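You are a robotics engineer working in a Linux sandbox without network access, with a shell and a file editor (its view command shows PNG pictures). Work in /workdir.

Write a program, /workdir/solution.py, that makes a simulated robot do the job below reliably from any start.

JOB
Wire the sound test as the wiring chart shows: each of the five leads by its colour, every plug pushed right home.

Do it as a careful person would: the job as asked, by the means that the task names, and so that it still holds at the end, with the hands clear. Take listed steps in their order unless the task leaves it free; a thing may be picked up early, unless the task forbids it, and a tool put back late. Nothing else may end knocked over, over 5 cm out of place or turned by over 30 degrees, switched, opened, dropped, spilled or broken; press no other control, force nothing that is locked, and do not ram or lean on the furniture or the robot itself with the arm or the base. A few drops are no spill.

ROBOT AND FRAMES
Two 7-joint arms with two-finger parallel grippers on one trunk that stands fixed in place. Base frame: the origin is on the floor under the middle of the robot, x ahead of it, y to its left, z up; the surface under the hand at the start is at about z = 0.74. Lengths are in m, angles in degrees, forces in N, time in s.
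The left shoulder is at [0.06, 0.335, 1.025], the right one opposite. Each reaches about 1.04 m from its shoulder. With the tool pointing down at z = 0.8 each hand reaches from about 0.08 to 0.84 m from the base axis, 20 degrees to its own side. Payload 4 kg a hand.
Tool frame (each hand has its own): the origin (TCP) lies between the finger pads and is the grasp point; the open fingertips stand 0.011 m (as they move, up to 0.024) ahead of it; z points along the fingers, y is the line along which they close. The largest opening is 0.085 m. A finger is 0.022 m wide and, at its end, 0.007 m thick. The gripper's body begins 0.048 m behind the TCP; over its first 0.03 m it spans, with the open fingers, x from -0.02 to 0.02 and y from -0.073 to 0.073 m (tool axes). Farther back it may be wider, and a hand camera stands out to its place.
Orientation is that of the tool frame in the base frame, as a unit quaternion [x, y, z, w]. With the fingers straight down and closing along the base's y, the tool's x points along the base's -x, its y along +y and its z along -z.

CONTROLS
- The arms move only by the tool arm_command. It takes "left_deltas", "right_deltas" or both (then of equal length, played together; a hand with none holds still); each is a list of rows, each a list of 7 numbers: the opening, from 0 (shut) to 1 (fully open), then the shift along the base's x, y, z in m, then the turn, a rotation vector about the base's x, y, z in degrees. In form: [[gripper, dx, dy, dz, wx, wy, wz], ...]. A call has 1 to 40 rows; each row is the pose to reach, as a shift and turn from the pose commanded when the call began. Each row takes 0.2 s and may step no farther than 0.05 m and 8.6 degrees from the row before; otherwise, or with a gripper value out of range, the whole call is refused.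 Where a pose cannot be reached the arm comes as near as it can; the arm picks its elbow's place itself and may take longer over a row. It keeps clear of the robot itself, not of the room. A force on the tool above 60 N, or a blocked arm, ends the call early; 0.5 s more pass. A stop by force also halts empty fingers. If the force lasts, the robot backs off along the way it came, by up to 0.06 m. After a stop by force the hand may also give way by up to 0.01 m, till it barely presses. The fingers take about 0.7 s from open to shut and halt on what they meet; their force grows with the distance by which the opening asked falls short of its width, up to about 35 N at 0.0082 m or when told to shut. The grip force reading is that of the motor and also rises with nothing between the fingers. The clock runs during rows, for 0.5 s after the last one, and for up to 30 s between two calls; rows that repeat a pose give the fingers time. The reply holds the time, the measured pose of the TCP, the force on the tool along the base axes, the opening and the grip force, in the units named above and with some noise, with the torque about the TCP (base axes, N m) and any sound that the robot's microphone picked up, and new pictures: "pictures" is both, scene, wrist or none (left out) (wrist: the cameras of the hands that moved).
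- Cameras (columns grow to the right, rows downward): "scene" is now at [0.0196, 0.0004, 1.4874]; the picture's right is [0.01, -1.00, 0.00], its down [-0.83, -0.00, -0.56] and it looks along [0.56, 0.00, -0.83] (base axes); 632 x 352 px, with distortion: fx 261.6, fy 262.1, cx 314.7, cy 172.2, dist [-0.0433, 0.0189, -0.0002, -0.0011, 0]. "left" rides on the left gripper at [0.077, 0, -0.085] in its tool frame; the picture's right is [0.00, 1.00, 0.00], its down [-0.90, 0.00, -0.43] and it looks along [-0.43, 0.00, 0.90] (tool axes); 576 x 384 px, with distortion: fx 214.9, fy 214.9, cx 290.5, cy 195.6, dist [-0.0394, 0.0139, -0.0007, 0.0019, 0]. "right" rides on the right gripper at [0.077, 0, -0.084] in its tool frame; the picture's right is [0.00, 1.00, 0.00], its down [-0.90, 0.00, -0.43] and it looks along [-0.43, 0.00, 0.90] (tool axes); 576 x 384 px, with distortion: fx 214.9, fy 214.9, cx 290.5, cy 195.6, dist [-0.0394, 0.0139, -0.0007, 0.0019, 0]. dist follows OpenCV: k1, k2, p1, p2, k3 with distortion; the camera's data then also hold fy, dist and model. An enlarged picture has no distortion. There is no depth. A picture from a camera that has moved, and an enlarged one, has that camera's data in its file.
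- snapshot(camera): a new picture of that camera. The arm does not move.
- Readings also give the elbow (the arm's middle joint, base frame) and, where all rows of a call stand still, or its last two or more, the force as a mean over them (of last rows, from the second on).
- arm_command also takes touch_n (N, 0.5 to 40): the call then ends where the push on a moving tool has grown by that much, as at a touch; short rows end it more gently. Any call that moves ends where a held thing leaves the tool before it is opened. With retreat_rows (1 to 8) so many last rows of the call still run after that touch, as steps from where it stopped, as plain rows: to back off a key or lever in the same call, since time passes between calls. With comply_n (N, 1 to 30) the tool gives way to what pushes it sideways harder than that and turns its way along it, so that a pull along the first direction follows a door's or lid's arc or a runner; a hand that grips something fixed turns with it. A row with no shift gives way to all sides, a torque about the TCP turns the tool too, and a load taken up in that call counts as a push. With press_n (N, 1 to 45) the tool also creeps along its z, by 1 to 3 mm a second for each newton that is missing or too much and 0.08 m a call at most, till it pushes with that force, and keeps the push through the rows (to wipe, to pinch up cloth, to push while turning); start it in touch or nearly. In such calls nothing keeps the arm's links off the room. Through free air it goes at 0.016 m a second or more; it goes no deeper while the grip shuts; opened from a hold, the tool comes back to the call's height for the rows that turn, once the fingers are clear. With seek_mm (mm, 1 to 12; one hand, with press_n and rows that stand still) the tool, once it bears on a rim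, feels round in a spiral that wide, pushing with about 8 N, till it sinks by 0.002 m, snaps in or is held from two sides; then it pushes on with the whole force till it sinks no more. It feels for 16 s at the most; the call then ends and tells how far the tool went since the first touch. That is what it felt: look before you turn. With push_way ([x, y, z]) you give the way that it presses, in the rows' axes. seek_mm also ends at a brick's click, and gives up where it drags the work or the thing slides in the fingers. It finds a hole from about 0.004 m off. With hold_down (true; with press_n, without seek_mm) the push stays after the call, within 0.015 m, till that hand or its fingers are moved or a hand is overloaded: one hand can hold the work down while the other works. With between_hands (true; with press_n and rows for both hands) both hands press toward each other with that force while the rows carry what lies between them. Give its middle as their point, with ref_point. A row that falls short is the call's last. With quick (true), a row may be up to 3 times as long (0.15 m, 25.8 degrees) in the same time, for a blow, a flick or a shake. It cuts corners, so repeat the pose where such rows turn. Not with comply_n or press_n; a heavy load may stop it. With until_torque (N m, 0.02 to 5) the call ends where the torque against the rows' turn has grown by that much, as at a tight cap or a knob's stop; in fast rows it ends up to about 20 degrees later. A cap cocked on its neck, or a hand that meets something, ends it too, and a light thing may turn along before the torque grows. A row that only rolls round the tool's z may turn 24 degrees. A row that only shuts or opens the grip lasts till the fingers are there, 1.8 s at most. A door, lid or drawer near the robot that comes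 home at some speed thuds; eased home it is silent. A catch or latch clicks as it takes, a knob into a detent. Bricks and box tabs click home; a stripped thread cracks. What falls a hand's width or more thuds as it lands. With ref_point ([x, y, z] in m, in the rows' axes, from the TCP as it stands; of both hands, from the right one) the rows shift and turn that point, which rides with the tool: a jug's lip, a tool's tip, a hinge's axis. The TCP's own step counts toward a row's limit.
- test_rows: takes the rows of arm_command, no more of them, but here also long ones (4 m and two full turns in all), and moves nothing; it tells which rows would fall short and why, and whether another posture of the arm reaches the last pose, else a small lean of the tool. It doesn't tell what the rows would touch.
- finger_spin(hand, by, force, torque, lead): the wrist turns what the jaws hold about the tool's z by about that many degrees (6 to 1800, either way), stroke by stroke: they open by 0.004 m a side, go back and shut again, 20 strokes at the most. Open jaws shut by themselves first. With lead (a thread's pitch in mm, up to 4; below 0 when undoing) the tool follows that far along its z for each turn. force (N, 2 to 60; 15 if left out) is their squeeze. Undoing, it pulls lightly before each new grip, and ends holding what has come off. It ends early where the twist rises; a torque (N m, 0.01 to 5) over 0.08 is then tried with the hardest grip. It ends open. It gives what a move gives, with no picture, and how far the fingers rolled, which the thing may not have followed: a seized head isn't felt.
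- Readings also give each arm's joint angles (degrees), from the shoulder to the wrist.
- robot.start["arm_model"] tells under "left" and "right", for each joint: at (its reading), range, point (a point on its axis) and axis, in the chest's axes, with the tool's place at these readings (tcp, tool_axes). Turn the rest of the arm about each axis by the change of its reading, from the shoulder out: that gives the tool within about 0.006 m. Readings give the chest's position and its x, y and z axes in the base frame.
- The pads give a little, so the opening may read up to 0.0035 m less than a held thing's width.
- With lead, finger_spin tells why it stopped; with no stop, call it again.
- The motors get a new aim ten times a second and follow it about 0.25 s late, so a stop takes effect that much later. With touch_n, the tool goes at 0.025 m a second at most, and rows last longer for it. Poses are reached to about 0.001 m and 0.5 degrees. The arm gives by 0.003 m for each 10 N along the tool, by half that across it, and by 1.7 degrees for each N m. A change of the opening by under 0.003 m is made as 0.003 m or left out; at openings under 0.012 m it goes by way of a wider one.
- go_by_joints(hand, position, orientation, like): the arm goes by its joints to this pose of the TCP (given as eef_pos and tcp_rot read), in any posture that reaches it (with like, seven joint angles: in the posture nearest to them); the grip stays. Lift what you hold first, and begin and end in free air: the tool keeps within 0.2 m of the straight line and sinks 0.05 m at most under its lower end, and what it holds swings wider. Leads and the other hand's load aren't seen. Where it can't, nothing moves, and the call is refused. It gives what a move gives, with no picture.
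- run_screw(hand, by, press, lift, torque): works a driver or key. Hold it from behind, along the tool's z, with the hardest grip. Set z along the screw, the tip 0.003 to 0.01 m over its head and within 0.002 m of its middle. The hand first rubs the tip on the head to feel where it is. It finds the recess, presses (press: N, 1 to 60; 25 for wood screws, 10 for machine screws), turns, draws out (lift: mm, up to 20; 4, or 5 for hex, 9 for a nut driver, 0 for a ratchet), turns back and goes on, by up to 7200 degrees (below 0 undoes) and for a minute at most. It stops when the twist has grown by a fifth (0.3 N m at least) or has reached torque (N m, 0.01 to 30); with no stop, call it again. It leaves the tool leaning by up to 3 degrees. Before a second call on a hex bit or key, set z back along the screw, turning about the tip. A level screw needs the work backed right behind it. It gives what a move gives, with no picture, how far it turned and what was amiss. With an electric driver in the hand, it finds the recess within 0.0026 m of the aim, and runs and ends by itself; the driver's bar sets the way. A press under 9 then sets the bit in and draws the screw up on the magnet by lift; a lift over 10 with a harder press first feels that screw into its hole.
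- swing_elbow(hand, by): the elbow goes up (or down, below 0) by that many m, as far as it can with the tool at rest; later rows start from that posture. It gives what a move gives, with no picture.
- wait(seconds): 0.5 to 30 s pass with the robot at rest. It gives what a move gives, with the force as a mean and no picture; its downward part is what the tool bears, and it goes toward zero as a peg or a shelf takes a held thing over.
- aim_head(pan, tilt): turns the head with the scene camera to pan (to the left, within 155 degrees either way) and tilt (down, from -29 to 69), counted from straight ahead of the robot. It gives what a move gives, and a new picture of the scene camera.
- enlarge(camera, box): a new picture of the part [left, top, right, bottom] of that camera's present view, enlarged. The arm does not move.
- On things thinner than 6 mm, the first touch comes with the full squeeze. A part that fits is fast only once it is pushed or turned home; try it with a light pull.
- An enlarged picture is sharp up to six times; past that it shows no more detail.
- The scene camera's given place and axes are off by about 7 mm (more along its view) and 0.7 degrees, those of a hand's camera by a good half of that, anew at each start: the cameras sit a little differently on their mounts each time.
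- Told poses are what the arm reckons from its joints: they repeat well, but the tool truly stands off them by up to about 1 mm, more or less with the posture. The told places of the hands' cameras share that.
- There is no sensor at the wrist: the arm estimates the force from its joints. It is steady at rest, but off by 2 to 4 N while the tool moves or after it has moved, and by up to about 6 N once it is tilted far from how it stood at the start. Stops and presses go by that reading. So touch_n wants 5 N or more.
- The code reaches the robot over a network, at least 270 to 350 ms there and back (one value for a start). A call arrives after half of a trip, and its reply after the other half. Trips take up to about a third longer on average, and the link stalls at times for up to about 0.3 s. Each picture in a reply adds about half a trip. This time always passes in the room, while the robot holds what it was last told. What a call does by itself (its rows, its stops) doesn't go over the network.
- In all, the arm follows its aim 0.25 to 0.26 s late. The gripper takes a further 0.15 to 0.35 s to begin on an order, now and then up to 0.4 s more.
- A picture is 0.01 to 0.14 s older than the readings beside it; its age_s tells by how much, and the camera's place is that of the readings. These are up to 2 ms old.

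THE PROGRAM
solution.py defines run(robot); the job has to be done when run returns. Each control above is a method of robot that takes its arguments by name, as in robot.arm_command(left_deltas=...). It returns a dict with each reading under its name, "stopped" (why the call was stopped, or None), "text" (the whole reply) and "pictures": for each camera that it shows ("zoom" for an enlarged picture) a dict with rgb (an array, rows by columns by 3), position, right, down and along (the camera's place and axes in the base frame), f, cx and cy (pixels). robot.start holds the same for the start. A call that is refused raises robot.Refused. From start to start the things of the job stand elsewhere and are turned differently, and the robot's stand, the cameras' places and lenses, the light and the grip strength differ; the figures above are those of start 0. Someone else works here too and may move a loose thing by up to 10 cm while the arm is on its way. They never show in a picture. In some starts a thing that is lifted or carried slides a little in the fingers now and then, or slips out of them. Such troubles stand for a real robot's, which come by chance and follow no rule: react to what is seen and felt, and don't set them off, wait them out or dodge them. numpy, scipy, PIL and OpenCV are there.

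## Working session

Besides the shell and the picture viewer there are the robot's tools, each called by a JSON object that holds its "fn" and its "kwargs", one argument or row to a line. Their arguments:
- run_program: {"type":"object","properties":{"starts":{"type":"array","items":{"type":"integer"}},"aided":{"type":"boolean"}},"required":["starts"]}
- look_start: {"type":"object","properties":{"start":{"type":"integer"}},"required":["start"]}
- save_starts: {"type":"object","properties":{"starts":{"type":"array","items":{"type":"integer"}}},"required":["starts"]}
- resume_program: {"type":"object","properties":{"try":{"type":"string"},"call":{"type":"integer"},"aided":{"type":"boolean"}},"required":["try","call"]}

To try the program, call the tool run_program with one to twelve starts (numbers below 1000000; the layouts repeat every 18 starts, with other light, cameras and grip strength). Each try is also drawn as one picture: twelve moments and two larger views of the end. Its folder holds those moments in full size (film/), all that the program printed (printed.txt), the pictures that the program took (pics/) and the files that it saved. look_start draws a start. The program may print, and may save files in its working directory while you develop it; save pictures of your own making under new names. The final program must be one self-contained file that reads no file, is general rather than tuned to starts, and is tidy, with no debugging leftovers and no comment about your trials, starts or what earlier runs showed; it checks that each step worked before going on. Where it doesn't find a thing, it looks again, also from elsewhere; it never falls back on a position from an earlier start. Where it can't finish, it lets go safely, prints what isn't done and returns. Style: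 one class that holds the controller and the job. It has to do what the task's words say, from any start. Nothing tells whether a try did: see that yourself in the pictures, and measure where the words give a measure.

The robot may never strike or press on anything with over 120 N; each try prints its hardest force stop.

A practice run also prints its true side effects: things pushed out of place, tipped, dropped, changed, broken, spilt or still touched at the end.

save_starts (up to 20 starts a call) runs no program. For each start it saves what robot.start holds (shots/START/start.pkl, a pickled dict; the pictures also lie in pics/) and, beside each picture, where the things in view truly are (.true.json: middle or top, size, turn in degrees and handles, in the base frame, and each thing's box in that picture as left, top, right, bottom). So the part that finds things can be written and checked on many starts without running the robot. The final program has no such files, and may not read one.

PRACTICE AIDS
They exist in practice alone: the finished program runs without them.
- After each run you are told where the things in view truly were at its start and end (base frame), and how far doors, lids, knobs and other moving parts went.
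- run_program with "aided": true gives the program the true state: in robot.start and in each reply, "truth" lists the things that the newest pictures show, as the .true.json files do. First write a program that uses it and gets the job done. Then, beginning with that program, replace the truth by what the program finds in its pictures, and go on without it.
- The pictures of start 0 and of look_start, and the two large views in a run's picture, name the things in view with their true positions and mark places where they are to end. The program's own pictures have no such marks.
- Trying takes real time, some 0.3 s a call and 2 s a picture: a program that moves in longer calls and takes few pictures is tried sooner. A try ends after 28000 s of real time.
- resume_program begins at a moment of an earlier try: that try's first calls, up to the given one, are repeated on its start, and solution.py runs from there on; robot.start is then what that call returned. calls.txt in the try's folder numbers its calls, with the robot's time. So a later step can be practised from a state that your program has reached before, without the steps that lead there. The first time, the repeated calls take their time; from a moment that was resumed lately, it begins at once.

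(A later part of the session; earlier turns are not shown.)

```bash
cd /workdir && wc -l src/*.py && cat src/a_head.py
```

```text
  724 src/a_head.py
  495 src/b_job.py
    7 src/state.py
   58 src/y_dev.py
    7 src/y_exp1.py
   21 src/y_exp2.py
   10 src/y_exp3.py
    1 src/y_res.py
   21 src/z_dev.py
 1344 total
"""Wire the sound test: read the chart, then seat each plug in its socket."""
import itertools
from types import SimpleNamespace

import cv2
import numpy as np
from scipy.ndimage import find_objects, gaussian_filter1d, label, map_coordinates
from scipy.optimize import least_squares, minimize
from scipy.spatial import cKDTree
from scipy.spatial.transform import Rotation

UP = np.array([0.0, 0.0, 1.0])
HANDS = ("left", "right")
SIDE = {"left": 1, "right": -1}

# The bench and the instruments (m).
BENCH = 0.74
SOCKET_HEIGHT = 0.04
SOCKET_RADIUS = 0.009
PANEL_HEIGHT = 0.065
SOCKET_ROW = 0.2422 - np.cumsum([0, 0.05, 0.075, 0.05, 0.05, 0.05, 0.072, 0.05, 0.05, 0.083])

# A plug: half its body's length and width, its boot and its pin (m).
HALF_LENGTH = 0.015
HALF_WIDTH = 0.0065
CORNER = 0.0025
BOOT_LENGTH = 0.010
BOOT_RADII = (0.0045, 0.0031)
CORD_RADIUS = 0.002
TRACE_STEP = 0.004
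PIN = {"red": 0.016, "black": 0.016, "yellow": 0.014, "blue": 0.014, "green": 0.014}

# A plug from above, as (places along it, places across it, weight): what it fills counts for it, the rest against.
PLUG_PATTERN = (((-0.012, -0.006, 0, 0.006, 0.012), (-0.0048, 0.0048), 0.6),
                ((-0.012, -0.006, 0, 0.006, 0.013), (0,), 0.15),
                ((-0.018, -0.022, -0.026, -0.031, -0.036), (0,), 0.25),
                ((-0.012, -0.004, 0.004, 0.012), (-0.01, 0.01), -0.25),
                ((0.0195,), (-0.005, 0.005), -0.1),
                ((0.021, 0.026, 0.031), (-0.002, 0.002), -0.3),
                ((-0.021, -0.027), (-0.0075, 0.0075), -0.15))

# The leads' colours as (log red/green, log blue/green) against a grey ground.
CHROMA = {"red": (1.15, -0.1), "yellow": (0.24, -1.35), "green": (-0.85, -0.6), "blue": (-0.42, 0.5)}
COLOURS = tuple(PIN)

# The gripper: how far its shut fingertips reach past the TCP, half a finger's width and its thickness (m).
FINGERTIP = 0.024
FINGER_HALF = 0.011
FINGER_THICK = 0.0073
FULL_OPENING = 0.085

# A finger is thicker farther up: heights over its tip, and how far it stands out from its pad there (m).
FINGER_BACK = ((0.007, 0.012, 0.038, 0.042, 0.070, 0.072), (FINGER_THICK, 0.013, 0.017, 0.032, 0.032, 0.064))

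GRASP_PITCH = 10.0
GRASP_GAP = 0.026
HOLDING_PITCH = (2.0, 25.0)

# A push tips the plug's nose down, so it is held a little nose up; if it wedges, it is rocked by these steps.
NOSE_UP = 2.0
ROCKS = (0.0, 3.0, 3.0, -8.0, -3.0)

# Places along a plug to take it by: for seating it, and for only drawing it into the open (m).
SEATING_GRIPS = (-0.002, -0.006, 0.002)
DRAWING_GRIPS = (-0.012, 0.010, -0.020, 0.019, -0.028, 0.028)

# Heights for the empty hand's TCP and for a carried plug, and how far beside a cord's way a plug is still free (m).
TRAVEL_HEIGHT = 0.88
CARRY_HEIGHT = BENCH + SOCKET_HEIGHT + 0.028
LANE_MARGIN = 0.022

# How often one plug may be laid aside to free a lane.
MAX_MOVES = 2

# Where a hand looks at the sockets from: yaw, pitch, distance, height, and the aim's offset to the hand's own side.
LOOKS_AT_SOCKETS = ((0, 15, 0.10, 0.12, 0.17), (0, 15, 0.06, 0.075, 0.17), (35, 20, 0.11, 0.09, 0.13),
                    (-35, 5, 0.11, 0.09, 0.05), (0, 25, 0.08, 0.09, 0.0))

# Looks over the bench: the hands' shift from their parking places, and how far out and to the right is searched (m).
OVERLOOKS = (((0, 0, 0), 0.27, -0.42), ((-0.08, -0.1, 0), 0.34, -0.55), ((0.02, 0.08, 0.04), 0.34, -0.55))


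# ---------------------------------------------------------------- geometry

def turn(axes, *degrees):
    return Rotation.from_euler(axes, degrees if len(degrees) > 1 else degrees[0], degrees=True).as_matrix()


def heading(yaw):
    return np.array([np.cos(np.radians(yaw)), np.sin(np.radians(yaw)), 0.0])


def yaw_of(vector):
    return float(np.degrees(np.arctan2(vector[1], vector[0])))


def wrap(degrees):
    return (degrees + 180) % 360 - 180


def unit(vectors):
    return vectors / np.linalg.norm(vectors, axis=-1, keepdims=True)


def tool_axes(yaw, pitch):
    """The tool pointing down and leaning by pitch toward the heading yaw, its camera behind it."""
    return turn("ZY", yaw, -pitch) @ np.diag([-1.0, 1.0, -1.0])


# ---------------------------------------------------------------- cameras

def make_view(picture):
    u, _, vt = np.linalg.svd(np.array([picture["right"], picture["down"], picture["along"]], float))
    return SimpleNamespace(
        rgb=np.asarray(picture["rgb"]), origin=np.array(picture["position"], float), axes=u @ vt,
        focal=np.array([picture["f"], picture.get("fy", picture["f"])], float),
        centre=np.array([picture["cx"], picture["cy"]], float),
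        dist=np.array(picture.get("dist", np.zeros(5)), float))


def remounted(view, mount):
    """The view with its camera shifted by mount[:3] and turned by mount[3:], both in its own axes."""
    return SimpleNamespace(**{**vars(view), "origin": view.origin + view.axes.T @ mount[:3],
                              "axes": Rotation.from_rotvec(mount[3:]).as_matrix() @ view.axes})


def project(view, points):
    q = (np.asarray(points, float) - view.origin) @ view.axes.T
    depth = np.maximum(q[..., 2], 1e-3)
    x, y = np.clip(q[..., 0] / depth, -2.5, 2.5), np.clip(q[..., 1] / depth, -2.5, 2.5)
    k1, k2, p1, p2, k3 = view.dist
    r2 = x * x + y * y
    k = 1 + r2 * (k1 + r2 * (k2 + r2 * k3))
    u = x * k + 2 * p1 * x * y + p2 * (r2 + 2 * x * x)
    v = y * k + p1 * (r2 + 2 * y * y) + 2 * p2 * x * y
    return np.stack([u, v], -1) * view.focal + view.centre


def in_picture(view, points):
    uv = project(view, points)
    return ((uv >= 0) & (uv <= np.array(view.rgb.shape[1::-1]) - 1)).all(-1)


def sample(view, image, points, outside=0.0):
    """The values of a one-channel image of this view where the points appear."""
    uv = project(view, points)
    return map_coordinates(image, [uv[..., 1], uv[..., 0]], order=1, cval=outside, output=np.float32)


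def grid(origin, first, second, first_steps, second_steps):
    return origin + np.multiply.outer(first_steps, first)[:, None] + np.multiply.outer(second_steps, second)[None]


# ---------------------------------------------------------------- colours

def add_colour_maps(view, ground):
    """Give the view a map from 0 to 1 for each colour, judged against the grey at the points ground."""
    logs = np.log(cv2.GaussianBlur(view.rgb.astype(np.float32), (0, 0), 0.7) + 6)
    ground = ground.reshape(-1, 3)
    size = int(0.03 * view.focal[0] / ((ground - view.origin) @ view.axes[2]).min()) | 1
    ground = ground[in_picture(view, ground)]
    greys = np.stack([sample(view, logs[..., k], ground) for k in range(3)], -1) if len(ground) else logs.reshape(-1, 3)
    brightness = greys.mean(1)
    logs -= np.median(greys[brightness >= np.percentile(brightness, 35)], 0)
    a, b = logs[..., 0] - logs[..., 1], logs[..., 2] - logs[..., 1]
    view.maps = {}
    for colour, (ca, cb) in CHROMA.items():
        along, across = (a * ca + b * cb) / (ca * ca + cb * cb), np.abs(a * cb - b * ca) / (ca * ca + cb * cb)
        view.maps[colour] = np.clip((along - np.clip(2 * across - 0.6 * along, 0, None) - 0.15) / 0.6, 0, 1)
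    light = logs.max(2)
    ground_light = cv2.morphologyEx(np.minimum(light, 0.1), cv2.MORPH_CLOSE, np.ones((size, size), np.uint8))
    dark = np.clip((ground_light - light - 0.3) / 0.4, 0, 1)
    view.maps["black"] = dark * np.clip((0.45 - np.hypot(a, b)) / 0.2, 0, 1)
    view.light = light
    return view


def filled(views, points):
    """For each colour, from 0 to 1, how surely three views show it at the points; in one, another may hide it."""
    shown = np.array([[sample(view, view.maps[colour], points, 1.0) for colour in COLOURS] for view in views])
    return np.minimum(np.median(shown, 0), shown.max(1).min(0)) * (sum(in_picture(v, points) for v in views) > 1)


def align(view, reference, bench):
    """The small turn of a view's camera that lays the cords on the bench over those that the reference view shows."""
    pairs = []
    for colour in COLOURS:
        shown = np.uint8(sample(reference, reference.maps[colour], bench) > 0.6)
        bodies = cv2.dilate(cv2.erode(shown, np.ones((9, 9), np.uint8)), np.ones((21, 21), np.uint8))
        pairs.append((cv2.GaussianBlur(view.maps[colour], (0, 0), 2), bench[shown > bodies]))

    def cost(degrees):
        turned = remounted(view, np.r_[0, 0, 0, np.radians(degrees)])
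        return 0.02 * degrees @ degrees - np.concatenate([sample(turned, *pair) for pair in pairs] + [[0]]).mean()

    fit = minimize(cost, np.zeros(3), method="Nelder-Mead", options={"initial_simplex": 0.2 * np.eye(4, 3), "xatol": 0.01})
    return np.r_[0, 0, 0, np.radians(fit.x)]


def carve(views, layers):
    """The points of the layers that leads fill, and the index of the colour of each."""
    anything = [np.max(list(view.maps.values()), 0) for view in views]
    kept = []
    for points in layers:
        points = points.reshape(-1, 3)
        for view, image in zip(views, anything):
            points = points[sample(view, image, points, 1.0) > 0.4]
        kept.append(points)
    points = np.vstack(kept)
    shares = filled(views, points)
    # Shadows are black too, so black counts only where every view shows it.
    shares[COLOURS.index("black")] = np.min([sample(view, view.maps["black"], points, 1.0) for view in views], 0)
    shares *= sum(in_picture(view, points) for view in views) > 1
    sure = shares.max(0) > 0.4
    points, colours = points[sure], shares.argmax(0)[sure]
    # Lines of sight to different cords also cross in thin air: a raised point counts only if a view needs it.
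    needed = points[:, 2] < BENCH + 0.02
    for view in views:
        inside = in_picture(view, points)
        u, v = project(view, points[inside]).round().astype(int).T
        lowest = np.full(view.rgb.shape[:2], np.inf, np.float32)
        np.minimum.at(lowest, (v, u), points[inside, 2])
        needed[inside] |= cv2.erode(lowest, np.ones((5, 5), np.uint8))[v, u] > points[inside, 2] - 0.016
    return points[needed], colours[needed]


def in_long_pieces(points):
    """Which points hang together in pieces long enough to be cord."""
    if not len(points):
        return np.zeros(0, bool)
    cells = tuple(((points - points.min(0)) / 0.004).astype(int).T)
    space = np.zeros(np.max(cells, 1) + 1, bool)
    space[cells] = True
    pieces = label(space, np.ones((3, 3, 3)))[0]
    long = np.array([max(side.stop - side.start for side in box) > 10 for box in find_objects(pieces)])
    return long[pieces[cells] - 1]


def trace_cord(points, start, direction):
    """Follow a cord through its points from start on, across short gaps; gives places along it, TRACE_STEP apart."""
    places = [start]
    while len(places) * TRACE_STEP < 0.16:
        distances = np.linalg.norm(points - places[-1], axis=1)
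        in_line = (points - places[-1]) @ direction / (distances + 1e-9)
        for steps in range(2, 13):
            ahead = (np.abs(distances - steps * TRACE_STEP) < 0.003) & (in_line > 0.65)
            if ahead.sum() > 3:
                break
        else:
            break
        way = unit(np.average(points[ahead], 0, np.exp(in_line[ahead] * 4)) - places[-1])
        places += [places[-1] + way * TRACE_STEP * k for k in range(1, steps + 1)]
        direction = unit(direction + 1.5 * way)
    return np.array(places)
< truncated lines 293-486 >
..., 0))) if len(ring) else None


def plug_edges(colour, middle, yaw, behind=0.045):
    """Points along both upper edges of a level plug, from its pin's tip to this far behind its middle."""
    along = np.arange(HALF_LENGTH + PIN[colour], -behind, -0.001)
    half = np.interp(along, [-HALF_LENGTH - BOOT_LENGTH, -HALF_LENGTH], [CORD_RADIUS, BOOT_RADII[0]])
    half = np.where(np.abs(along) <= HALF_LENGTH, HALF_WIDTH, np.where(along > 0, CORD_RADIUS, half))
    return middle + np.vstack([np.c_[along, half, half], np.c_[along, -half, half]]) @ turn("z", yaw).T


def plug_outline(eye):
    """Points on a plug's outline seen from eye and their outward normals, in the plug's own axes."""
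    look = unit(-eye)
    first = unit(np.cross(look, [1.0, 0.01, 0.0]))
    angles = np.linspace(0, 2 * np.pi, 144, endpoint=False)
    rays = np.outer(np.cos(angles), first) + np.outer(np.sin(angles), np.cross(look, first))
    core = np.array([HALF_LENGTH, HALF_WIDTH, HALF_WIDTH]) - CORNER
    corners = np.array(list(itertools.product((-1, 1), repeat=3))) * core
    balls = (corners[:, None] + CORNER * rays).reshape(-1, 3)
    plane = np.array([first, np.cross(look, first)])

    def flat(points):
        return (points - eye) @ plane.T / ((points - eye) @ look)[:, None]

    hull = balls[cv2.convexHull(np.float32(flat(balls) * 1000), returnPoints=False)[:, 0]]
    hull = np.vstack([hull, hull[:1]])
    run = np.r_[0, np.cumsum(np.linalg.norm(np.diff(hull, axis=0), axis=1))]
    at = np.linspace(0, run[-1], 60, endpoint=False)
    body, ahead, behind = (np.stack([np.interp((at + d) % run[-1], run, hull[:, k]) for k in range(3)], 1)
                           for d in (0, 0.0004, -0.0004))
    normals = unit(np.cross(ahead - behind, body - eye))
    normals *= np.sign((normals * body).sum(1, keepdims=True))
    back = np.linspace(0.001, BOOT_LENGTH + 0.005, 11)
    radii = np.where(back < BOOT_LENGTH, np.interp(back, [0, BOOT_LENGTH], BOOT_RADII), CORD_RADIUS)
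    spine = np.outer(-HALF_LENGTH - back, [1, 0, 0])
    tail = np.vstack([spine + np.outer(radii, first), spine - np.outer(radii, first)])
    beside_body = np.array([cv2.pointPolygonTest(np.float32(flat(hull) * 1000), tuple(map(float, p)), False) < 0
                            for p in flat(tail) * 1000])
    beside_boot = (body[:, 0] > -HALF_LENGTH + CORNER + 1e-4) | (np.abs(body @ first) > BOOT_RADII[0] + 0.0006)
    keep = np.r_[beside_boot, beside_body]
    return np.vstack([body, tail])[keep], np.vstack([normals, np.repeat([first, -first], len(back), 0)])[keep]


def fit_plug(views, colour, middle, axes, spread, reaches=(0.005, 0.003, 0.002, 0.0012, 0.0012)):
    """Fit a plug's outline to the views. spread is how far it may shift along and turn about its axes (m, degrees).

    Gives its middle, its axes and the share of the outline that matches.
    """
    spread = np.array(spread, float)
    scaled = np.zeros(6)

    def pose(values):
        change = values * spread
        return middle + axes @ change[:3], axes @ Rotation.from_rotvec(change[3:], degrees=True).as_matrix()

    for reach in reaches:
        now, frame = pose(scaled)
        edges = []
        for view in views:
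            rim, normals = plug_outline(frame.T @ (view.origin - now))
            points, outward = now + rim @ frame.T, normals @ frame.T
            offsets = np.arange(-reach - 0.0008, reach + 0.00081, 0.0001)
            across = points[:, None] + offsets[:, None] * outward[:, None]
            profile = sample(view, view.maps[colour], across)
            if colour == "black":
                profile = np.clip(profile.max(1, keepdims=True) * 1.5, 0, 1) * -np.exp(sample(view, view.light, across)) * 1.5
            drop = -gaussian_filter1d(profile, 3, axis=1, order=1, mode="nearest")[:, 8:-8]
            offsets = offsets[8:-8]
            top = (drop * np.exp(-0.5 * (offsets / reach) ** 2)).argmax(1)
            strength = drop[np.arange(len(top)), top]
            peak = np.clip(drop - 0.5 * strength[:, None], 0, None) * (np.abs(offsets - offsets[top, None]) < 0.0008)
            offset = (peak * offsets).sum(1) / (peak.sum(1) + 1e-9)
            edges.append((rim, points + offset[:, None] * outward, outward, np.clip(strength / 0.025, 0, 1)))
        rim, targets, outward, weight = (np.concatenate(column) for column in zip(*edges))

        def misses(values):
            at, frame = pose(values)
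            return ((at + rim @ frame.T - targets) * outward).sum(1)

        def costs(values):
            miss = misses(values) / (reach / 5)
            return np.r_[weight * np.sign(miss) * np.sqrt(np.log1p(miss ** 2)), values]

        scaled = least_squares(costs, scaled, max_nfev=30).x
    return (*pose(scaled), float(((np.abs(misses(scaled)) < 0.0006) * weight).mean()))


def fit_held_plug(view, colour, middle, axes):
    """Fit a plug between the fingers, where it may have slid and turned in their plane."""
    image = -view.light / 0.3 if colour == "black" else view.maps[colour] / 0.7
    slides = np.mgrid[-0.009:0.0091:0.0005, -0.0008:0.0009:0.0004, -0.008:0.0081:0.001].reshape(3, -1).T @ axes.T
    guesses = []
    for tilt in np.arange(-18, 19, 2):
        frame = axes @ turn("y", tilt)
        rim, normals = plug_outline(frame.T @ (view.origin - middle))
        points, outward = middle + slides[:, None] + rim @ frame.T, 0.0005 * normals @ frame.T
        contrast = np.clip(sample(view, image, points - outward) - sample(view, image, points + outward), -0.5, 1)
        weights = np.where(np.abs(rim[:, 0]) < HALF_LENGTH - CORNER, 0.6, 1)
        score = contrast @ weights / weights.sum() - 15 * np.linalg.norm(slides, axis=1) - 0.005 * abs(tilt)
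        guesses.append((score.max(), middle + slides[score.argmax()], frame))
    _, middle, axes = max(guesses, key=lambda guess: guess[0])
    return fit_plug([view], colour, middle, axes, (0.001, 0.0004, 0.001, 0.5, 2, 1.0), (0.0012, 0.0012))


# ---------------------------------------------------------------- planning

def lane_gap(start, bend, places):
    """How far places lie beside the way of a cord that leaves a plug at start and curves toward its lead's bend.

    All are given as (out from the panel, to the left).
    """
    run = places[..., 0] - start[..., 0]
    drift = np.clip((run - 0.04) / 0.18, 0, 1) * (bend[1] - start[..., 1])
    beside = np.abs(places[..., 1] - start[..., 1] - drift / 2) - np.abs(drift) / 2
    return np.maximum(beside, -run - 0.04)


def count_in_turn(covers):
    """How many plugs can be seated one after another, if seating plug i covers plug j where covers[i, j]."""
    waiting = np.ones(len(covers), bool)
    while True:
        ready = waiting & ~covers[:, waiting].any(1)
        if not ready.any():
            return int((~waiting).sum())
        waiting &= ~ready


def choose_step(plugs, cords):
    """The plug to take next, and the place to lay it aside at, or None if it is to be seated.

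    A seated plug's cord stands out over the bench, so a plug is seated once no other lies in that lane.
    """

    def gap(plug, places):
        return min(lane_gap(start, bend, places).min() for start, bend in plug.lanes)

    under = np.array([[lies_under(plug, other) for other in plugs] for plug in plugs])
    gaps = np.array([[1.0 if other is plug else gap(plug, other.places) for other in plugs] for plug in plugs]) - under
    failures = np.array([plug.failures for plug in plugs])
    hopeful = failures < failures.min() + 3
    hemmed = np.array([not plug.grasp.seats for plug in plugs])
    merit = np.minimum(gaps.min(1), 0.04) - 0.005 * failures - 3.0 * ~hopeful
    ready = hopeful & ~hemmed & (gaps.min(1) > LANE_MARGIN)
    if ready.any():
        return plugs[np.argmax(np.where(ready, merit, -np.inf))], None
    if (hopeful & hemmed).any():
        return max(itertools.compress(plugs, hopeful & hemmed), key=lambda p: p.grasp.merit - 0.002 * p.failures), None
    best, step = 0.0, (plugs[merit.argmax()], None)
    for i, plug in enumerate(plugs):
        if not hopeful[i] or under[i].any() or plug.moves >= MAX_MOVES:
            continue
        for spot, room in free_spots(plug, plugs, cords):
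            places = spot + np.array([[-0.02, 0], [0, 0], [0.02, 0]])
            after = gaps.copy()
            after[:, i] = [1.0 if other is plug else gap(other, places) for other in plugs] - under[:, i] * 1.0
            seated = count_in_turn(after <= LANE_MARGIN + 0.003)
            if seated:
                sure = count_in_turn(after <= LANE_MARGIN + 0.01)
                way = spot - plug.places[1]
                score = 3 + seated + 0.3 * sure + 20 * room - 8 * np.linalg.norm(way) - 15 * max(way[0], 0)
                if score > best:
                    best, step = score, (plug, spot)
    return step


def free_spots(plug, plugs, cords):
    """The places where the plug could be laid down clear of the others, each with its room to the sides."""
    spots = np.array(list(itertools.product(np.arange(0.065, 0.14, 0.015), np.arange(-0.35, 0.285, 0.005))))
    spots = spots[np.linalg.norm(spots - plug.places[1], axis=1) < 0.15]
    room = np.full(len(spots), 0.04)
    for other in plugs:
        if other is not plug:
            room = np.minimum(room, lane_gap(spots[:, None], plug.bend, other.places).min(1) - 0.005)
    if plug.grasp.entry is None:
        cords = cords[lane_gap(plug.places[1], plug.bend, cords) > 0.012]
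    for k, spot in enumerate(spots):
        near = np.abs(cords[:, 0] - spot[0] + 0.003) < 0.03
        room[k] = np.abs(cords[near, 1] - spot[1]).min(initial=room[k])
    return [(spot, space) for spot, space in zip(spots, room) if space > LANE_MARGIN]


def plan_grasp(plug):
    """How to take a plug.

    Where it is tilted, solid things leave no room at its middle, or grasps there keep failing, it is only to be
    drawn into the open, by its pin, its boot or its cord.
    """
    yaw, edges = reachable_yaw(plug.hand, plug.yaw), plug_edges(plug.colour, plug.middle, plug.yaw)
    grasps = [grasp_at(plug, plug.middle + shift * plug.ahead, yaw, edges, shift in SEATING_GRIPS)
              for shift in (SEATING_GRIPS + DRAWING_GRIPS if plug.level else ())]
    seating = [grasp for grasp in grasps if grasp.seats and grasp.spare > -0.001 and abs(grasp.entry or 0) < 0.026]
    if seating and plug.failures % 3 != 2:
        return max(seating, key=lambda grasp: min(grasp.spare, 0.004) + min(grasp.room, 0.007))
    grasps = [grasp for grasp in grasps if not grasp.seats]
    for k in range(4, len(plug.tail) - 3, 3):
        away = unit((plug.tail[k + 3] - plug.tail[k - 3]) * [1, 1, 0] + 1e-9)
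        yaw = reachable_yaw(plug.hand, SIDE[plug.hand] * ((SIDE[plug.hand] * yaw_of(away) + 58) % 180 - 58))
        edges = np.vstack([plug.tail[k - 3:k + 4] + side * 0.0035 * np.cross(UP, away) for side in (1, -1)])
        grasp = grasp_at(plug, plug.tail[k], yaw, edges, False)
        grasp.tow, grasp.entry, grasp.merit = 0.05 * away, None, min(grasp.spare, grasp.room, 0.003) - 0.00005 * k
        grasps.append(grasp)
    grasps.sort(key=lambda grasp: -grasp.merit)
    return grasps[plug.failures // 3 % min(4, len(grasps))]


def grasp_at(plug, place, yaw, edges, seats):
    """The grasp round a plug's edges at place. spare is the room left to solid things, room that to cords."""

    def in_way(points):
        along, across, up = ((points - place) @ turn("z", yaw)).T
        chosen = np.abs(along + up * np.tan(np.radians(GRASP_PITCH))) < np.where(up < 0.036, FINGER_HALF, 0.02) + 0.001
        return across[chosen], up[chosen]

    def nearest(across, thickness, skip=0):
        return np.array([np.r_[np.sort((side * across - thickness)[side * across >= 0]), [0.05] * 3][skip] for side in (1, -1)])

    own = in_way(edges)[0]
    least = np.array([own.max(initial=0), -own.min(initial=0)]) + 0.0025
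    height = place[2] - BENCH
    tips = max(0.0048, height - HALF_WIDTH) if seats else max(0.0015, height - 0.009)
    across, up = in_way(plug.solids)
    reached = height + up - tips
    solids = nearest(across[reached > 0], np.interp(reached[reached > 0], *FINGER_BACK) + 0.001)
    across, up = in_way(plug.cords)
    raised = up > (0.001 if seats else tips - height)
    cords = nearest(across[raised], FINGER_THICK + 0.003, 2)
    jaws = np.clip(np.minimum(solids, cords), least, least + 0.004)
    entry = None
    if (cords - least).min() < -0.003:
        offsets = sorted(np.arange(-0.04, 0.041, 0.001), key=abs)
        reach = np.interp(height + up[raised] - 2 * HALF_WIDTH, *FINGER_BACK) + 0.003
        entry = offsets[np.argmin([max((np.abs(across[raised] - offset) < reach).sum(), 2) for offset in offsets])]
    flat = ~raised & (across < jaws[0] + FINGER_THICK) & (across > -jaws[1] - FINGER_THICK)
    if seats and flat.sum() < 5 and entry is None and (solids - jaws).min() > 0.005:
        tips = max(0.0015, height - HALF_WIDTH)
    spare, room = (solids - least).min(), (cords - least).min()
    return SimpleNamespace(place=place, yaw=yaw, seats=seats, offset=(jaws[0] - jaws[1]) / 2, gap=jaws.sum(), entry=entry,
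                           tips=tips, spare=spare, room=room, merit=min(spare, 0.004) + 0.15 * min(room, 0), tow=None)


def is_pinned(plug):
    """Whether something stands over the plug's front, so that it must be drawn back before it is lifted."""
    along, across, up = ((np.vstack([plug.cords, plug.solids]) - plug.middle) @ turn("z", plug.yaw)).T
    return ((up > 0.001) & (along > 0) & (along < 0.034) & (np.abs(across) < 0.008)).sum() > 3


def way_out(plug, ways):
    """The one of the level shifts that takes a plug farthest into the open."""
    edges = plug_edges(plug.colour, plug.middle, plug.yaw)[:, :2]
    solids = cKDTree(plug.solids[:, :2])
    cords = cKDTree(np.vstack([plug.solids, plug.cords[plug.cords[:, 2] > BENCH + 2 * HALF_WIDTH]])[:, :2])

    def clearance(things, way):
        return min(things.query(edges + way[:2])[0].min(), 0.025)

    return max(ways, key=lambda way: np.mean([clearance(solids, share * way) for share in (0.15, 0.3, 0.6, 1)])
               + 0.4 * clearance(cords, way))


def reachable_yaw(hand, yaw):
    """The heading nearest to yaw that this hand's wrist can take."""
    return SIDE[hand] * float(np.clip(SIDE[hand] * yaw, -42, 105))


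def holding_pose(hold, middle, yaw):
    """The tool's pose that brings the held plug's tip to where it is when the plug lies level at middle, heading toward yaw."""
    axes = tool_axes(yaw, np.clip(hold.pitch + NOSE_UP, *HOLDING_PITCH))
    tip = HALF_LENGTH + PIN[hold.colour]
    return middle + tip * heading(yaw) - axes @ (hold.middle + tip * hold.ahead), axes


def tcp_over(place, yaw, tips):
    """Where the TCP is when the fingers, grasping at the place, keep tips clear of the bench."""
    lean = np.radians(GRASP_PITCH)
    height = BENCH + tips + FINGERTIP * np.cos(lean) + FINGER_HALF * np.sin(lean)
    return np.array([*place[:2], height]) - heading(yaw) * (height - place[2]) * np.tan(lean)
```

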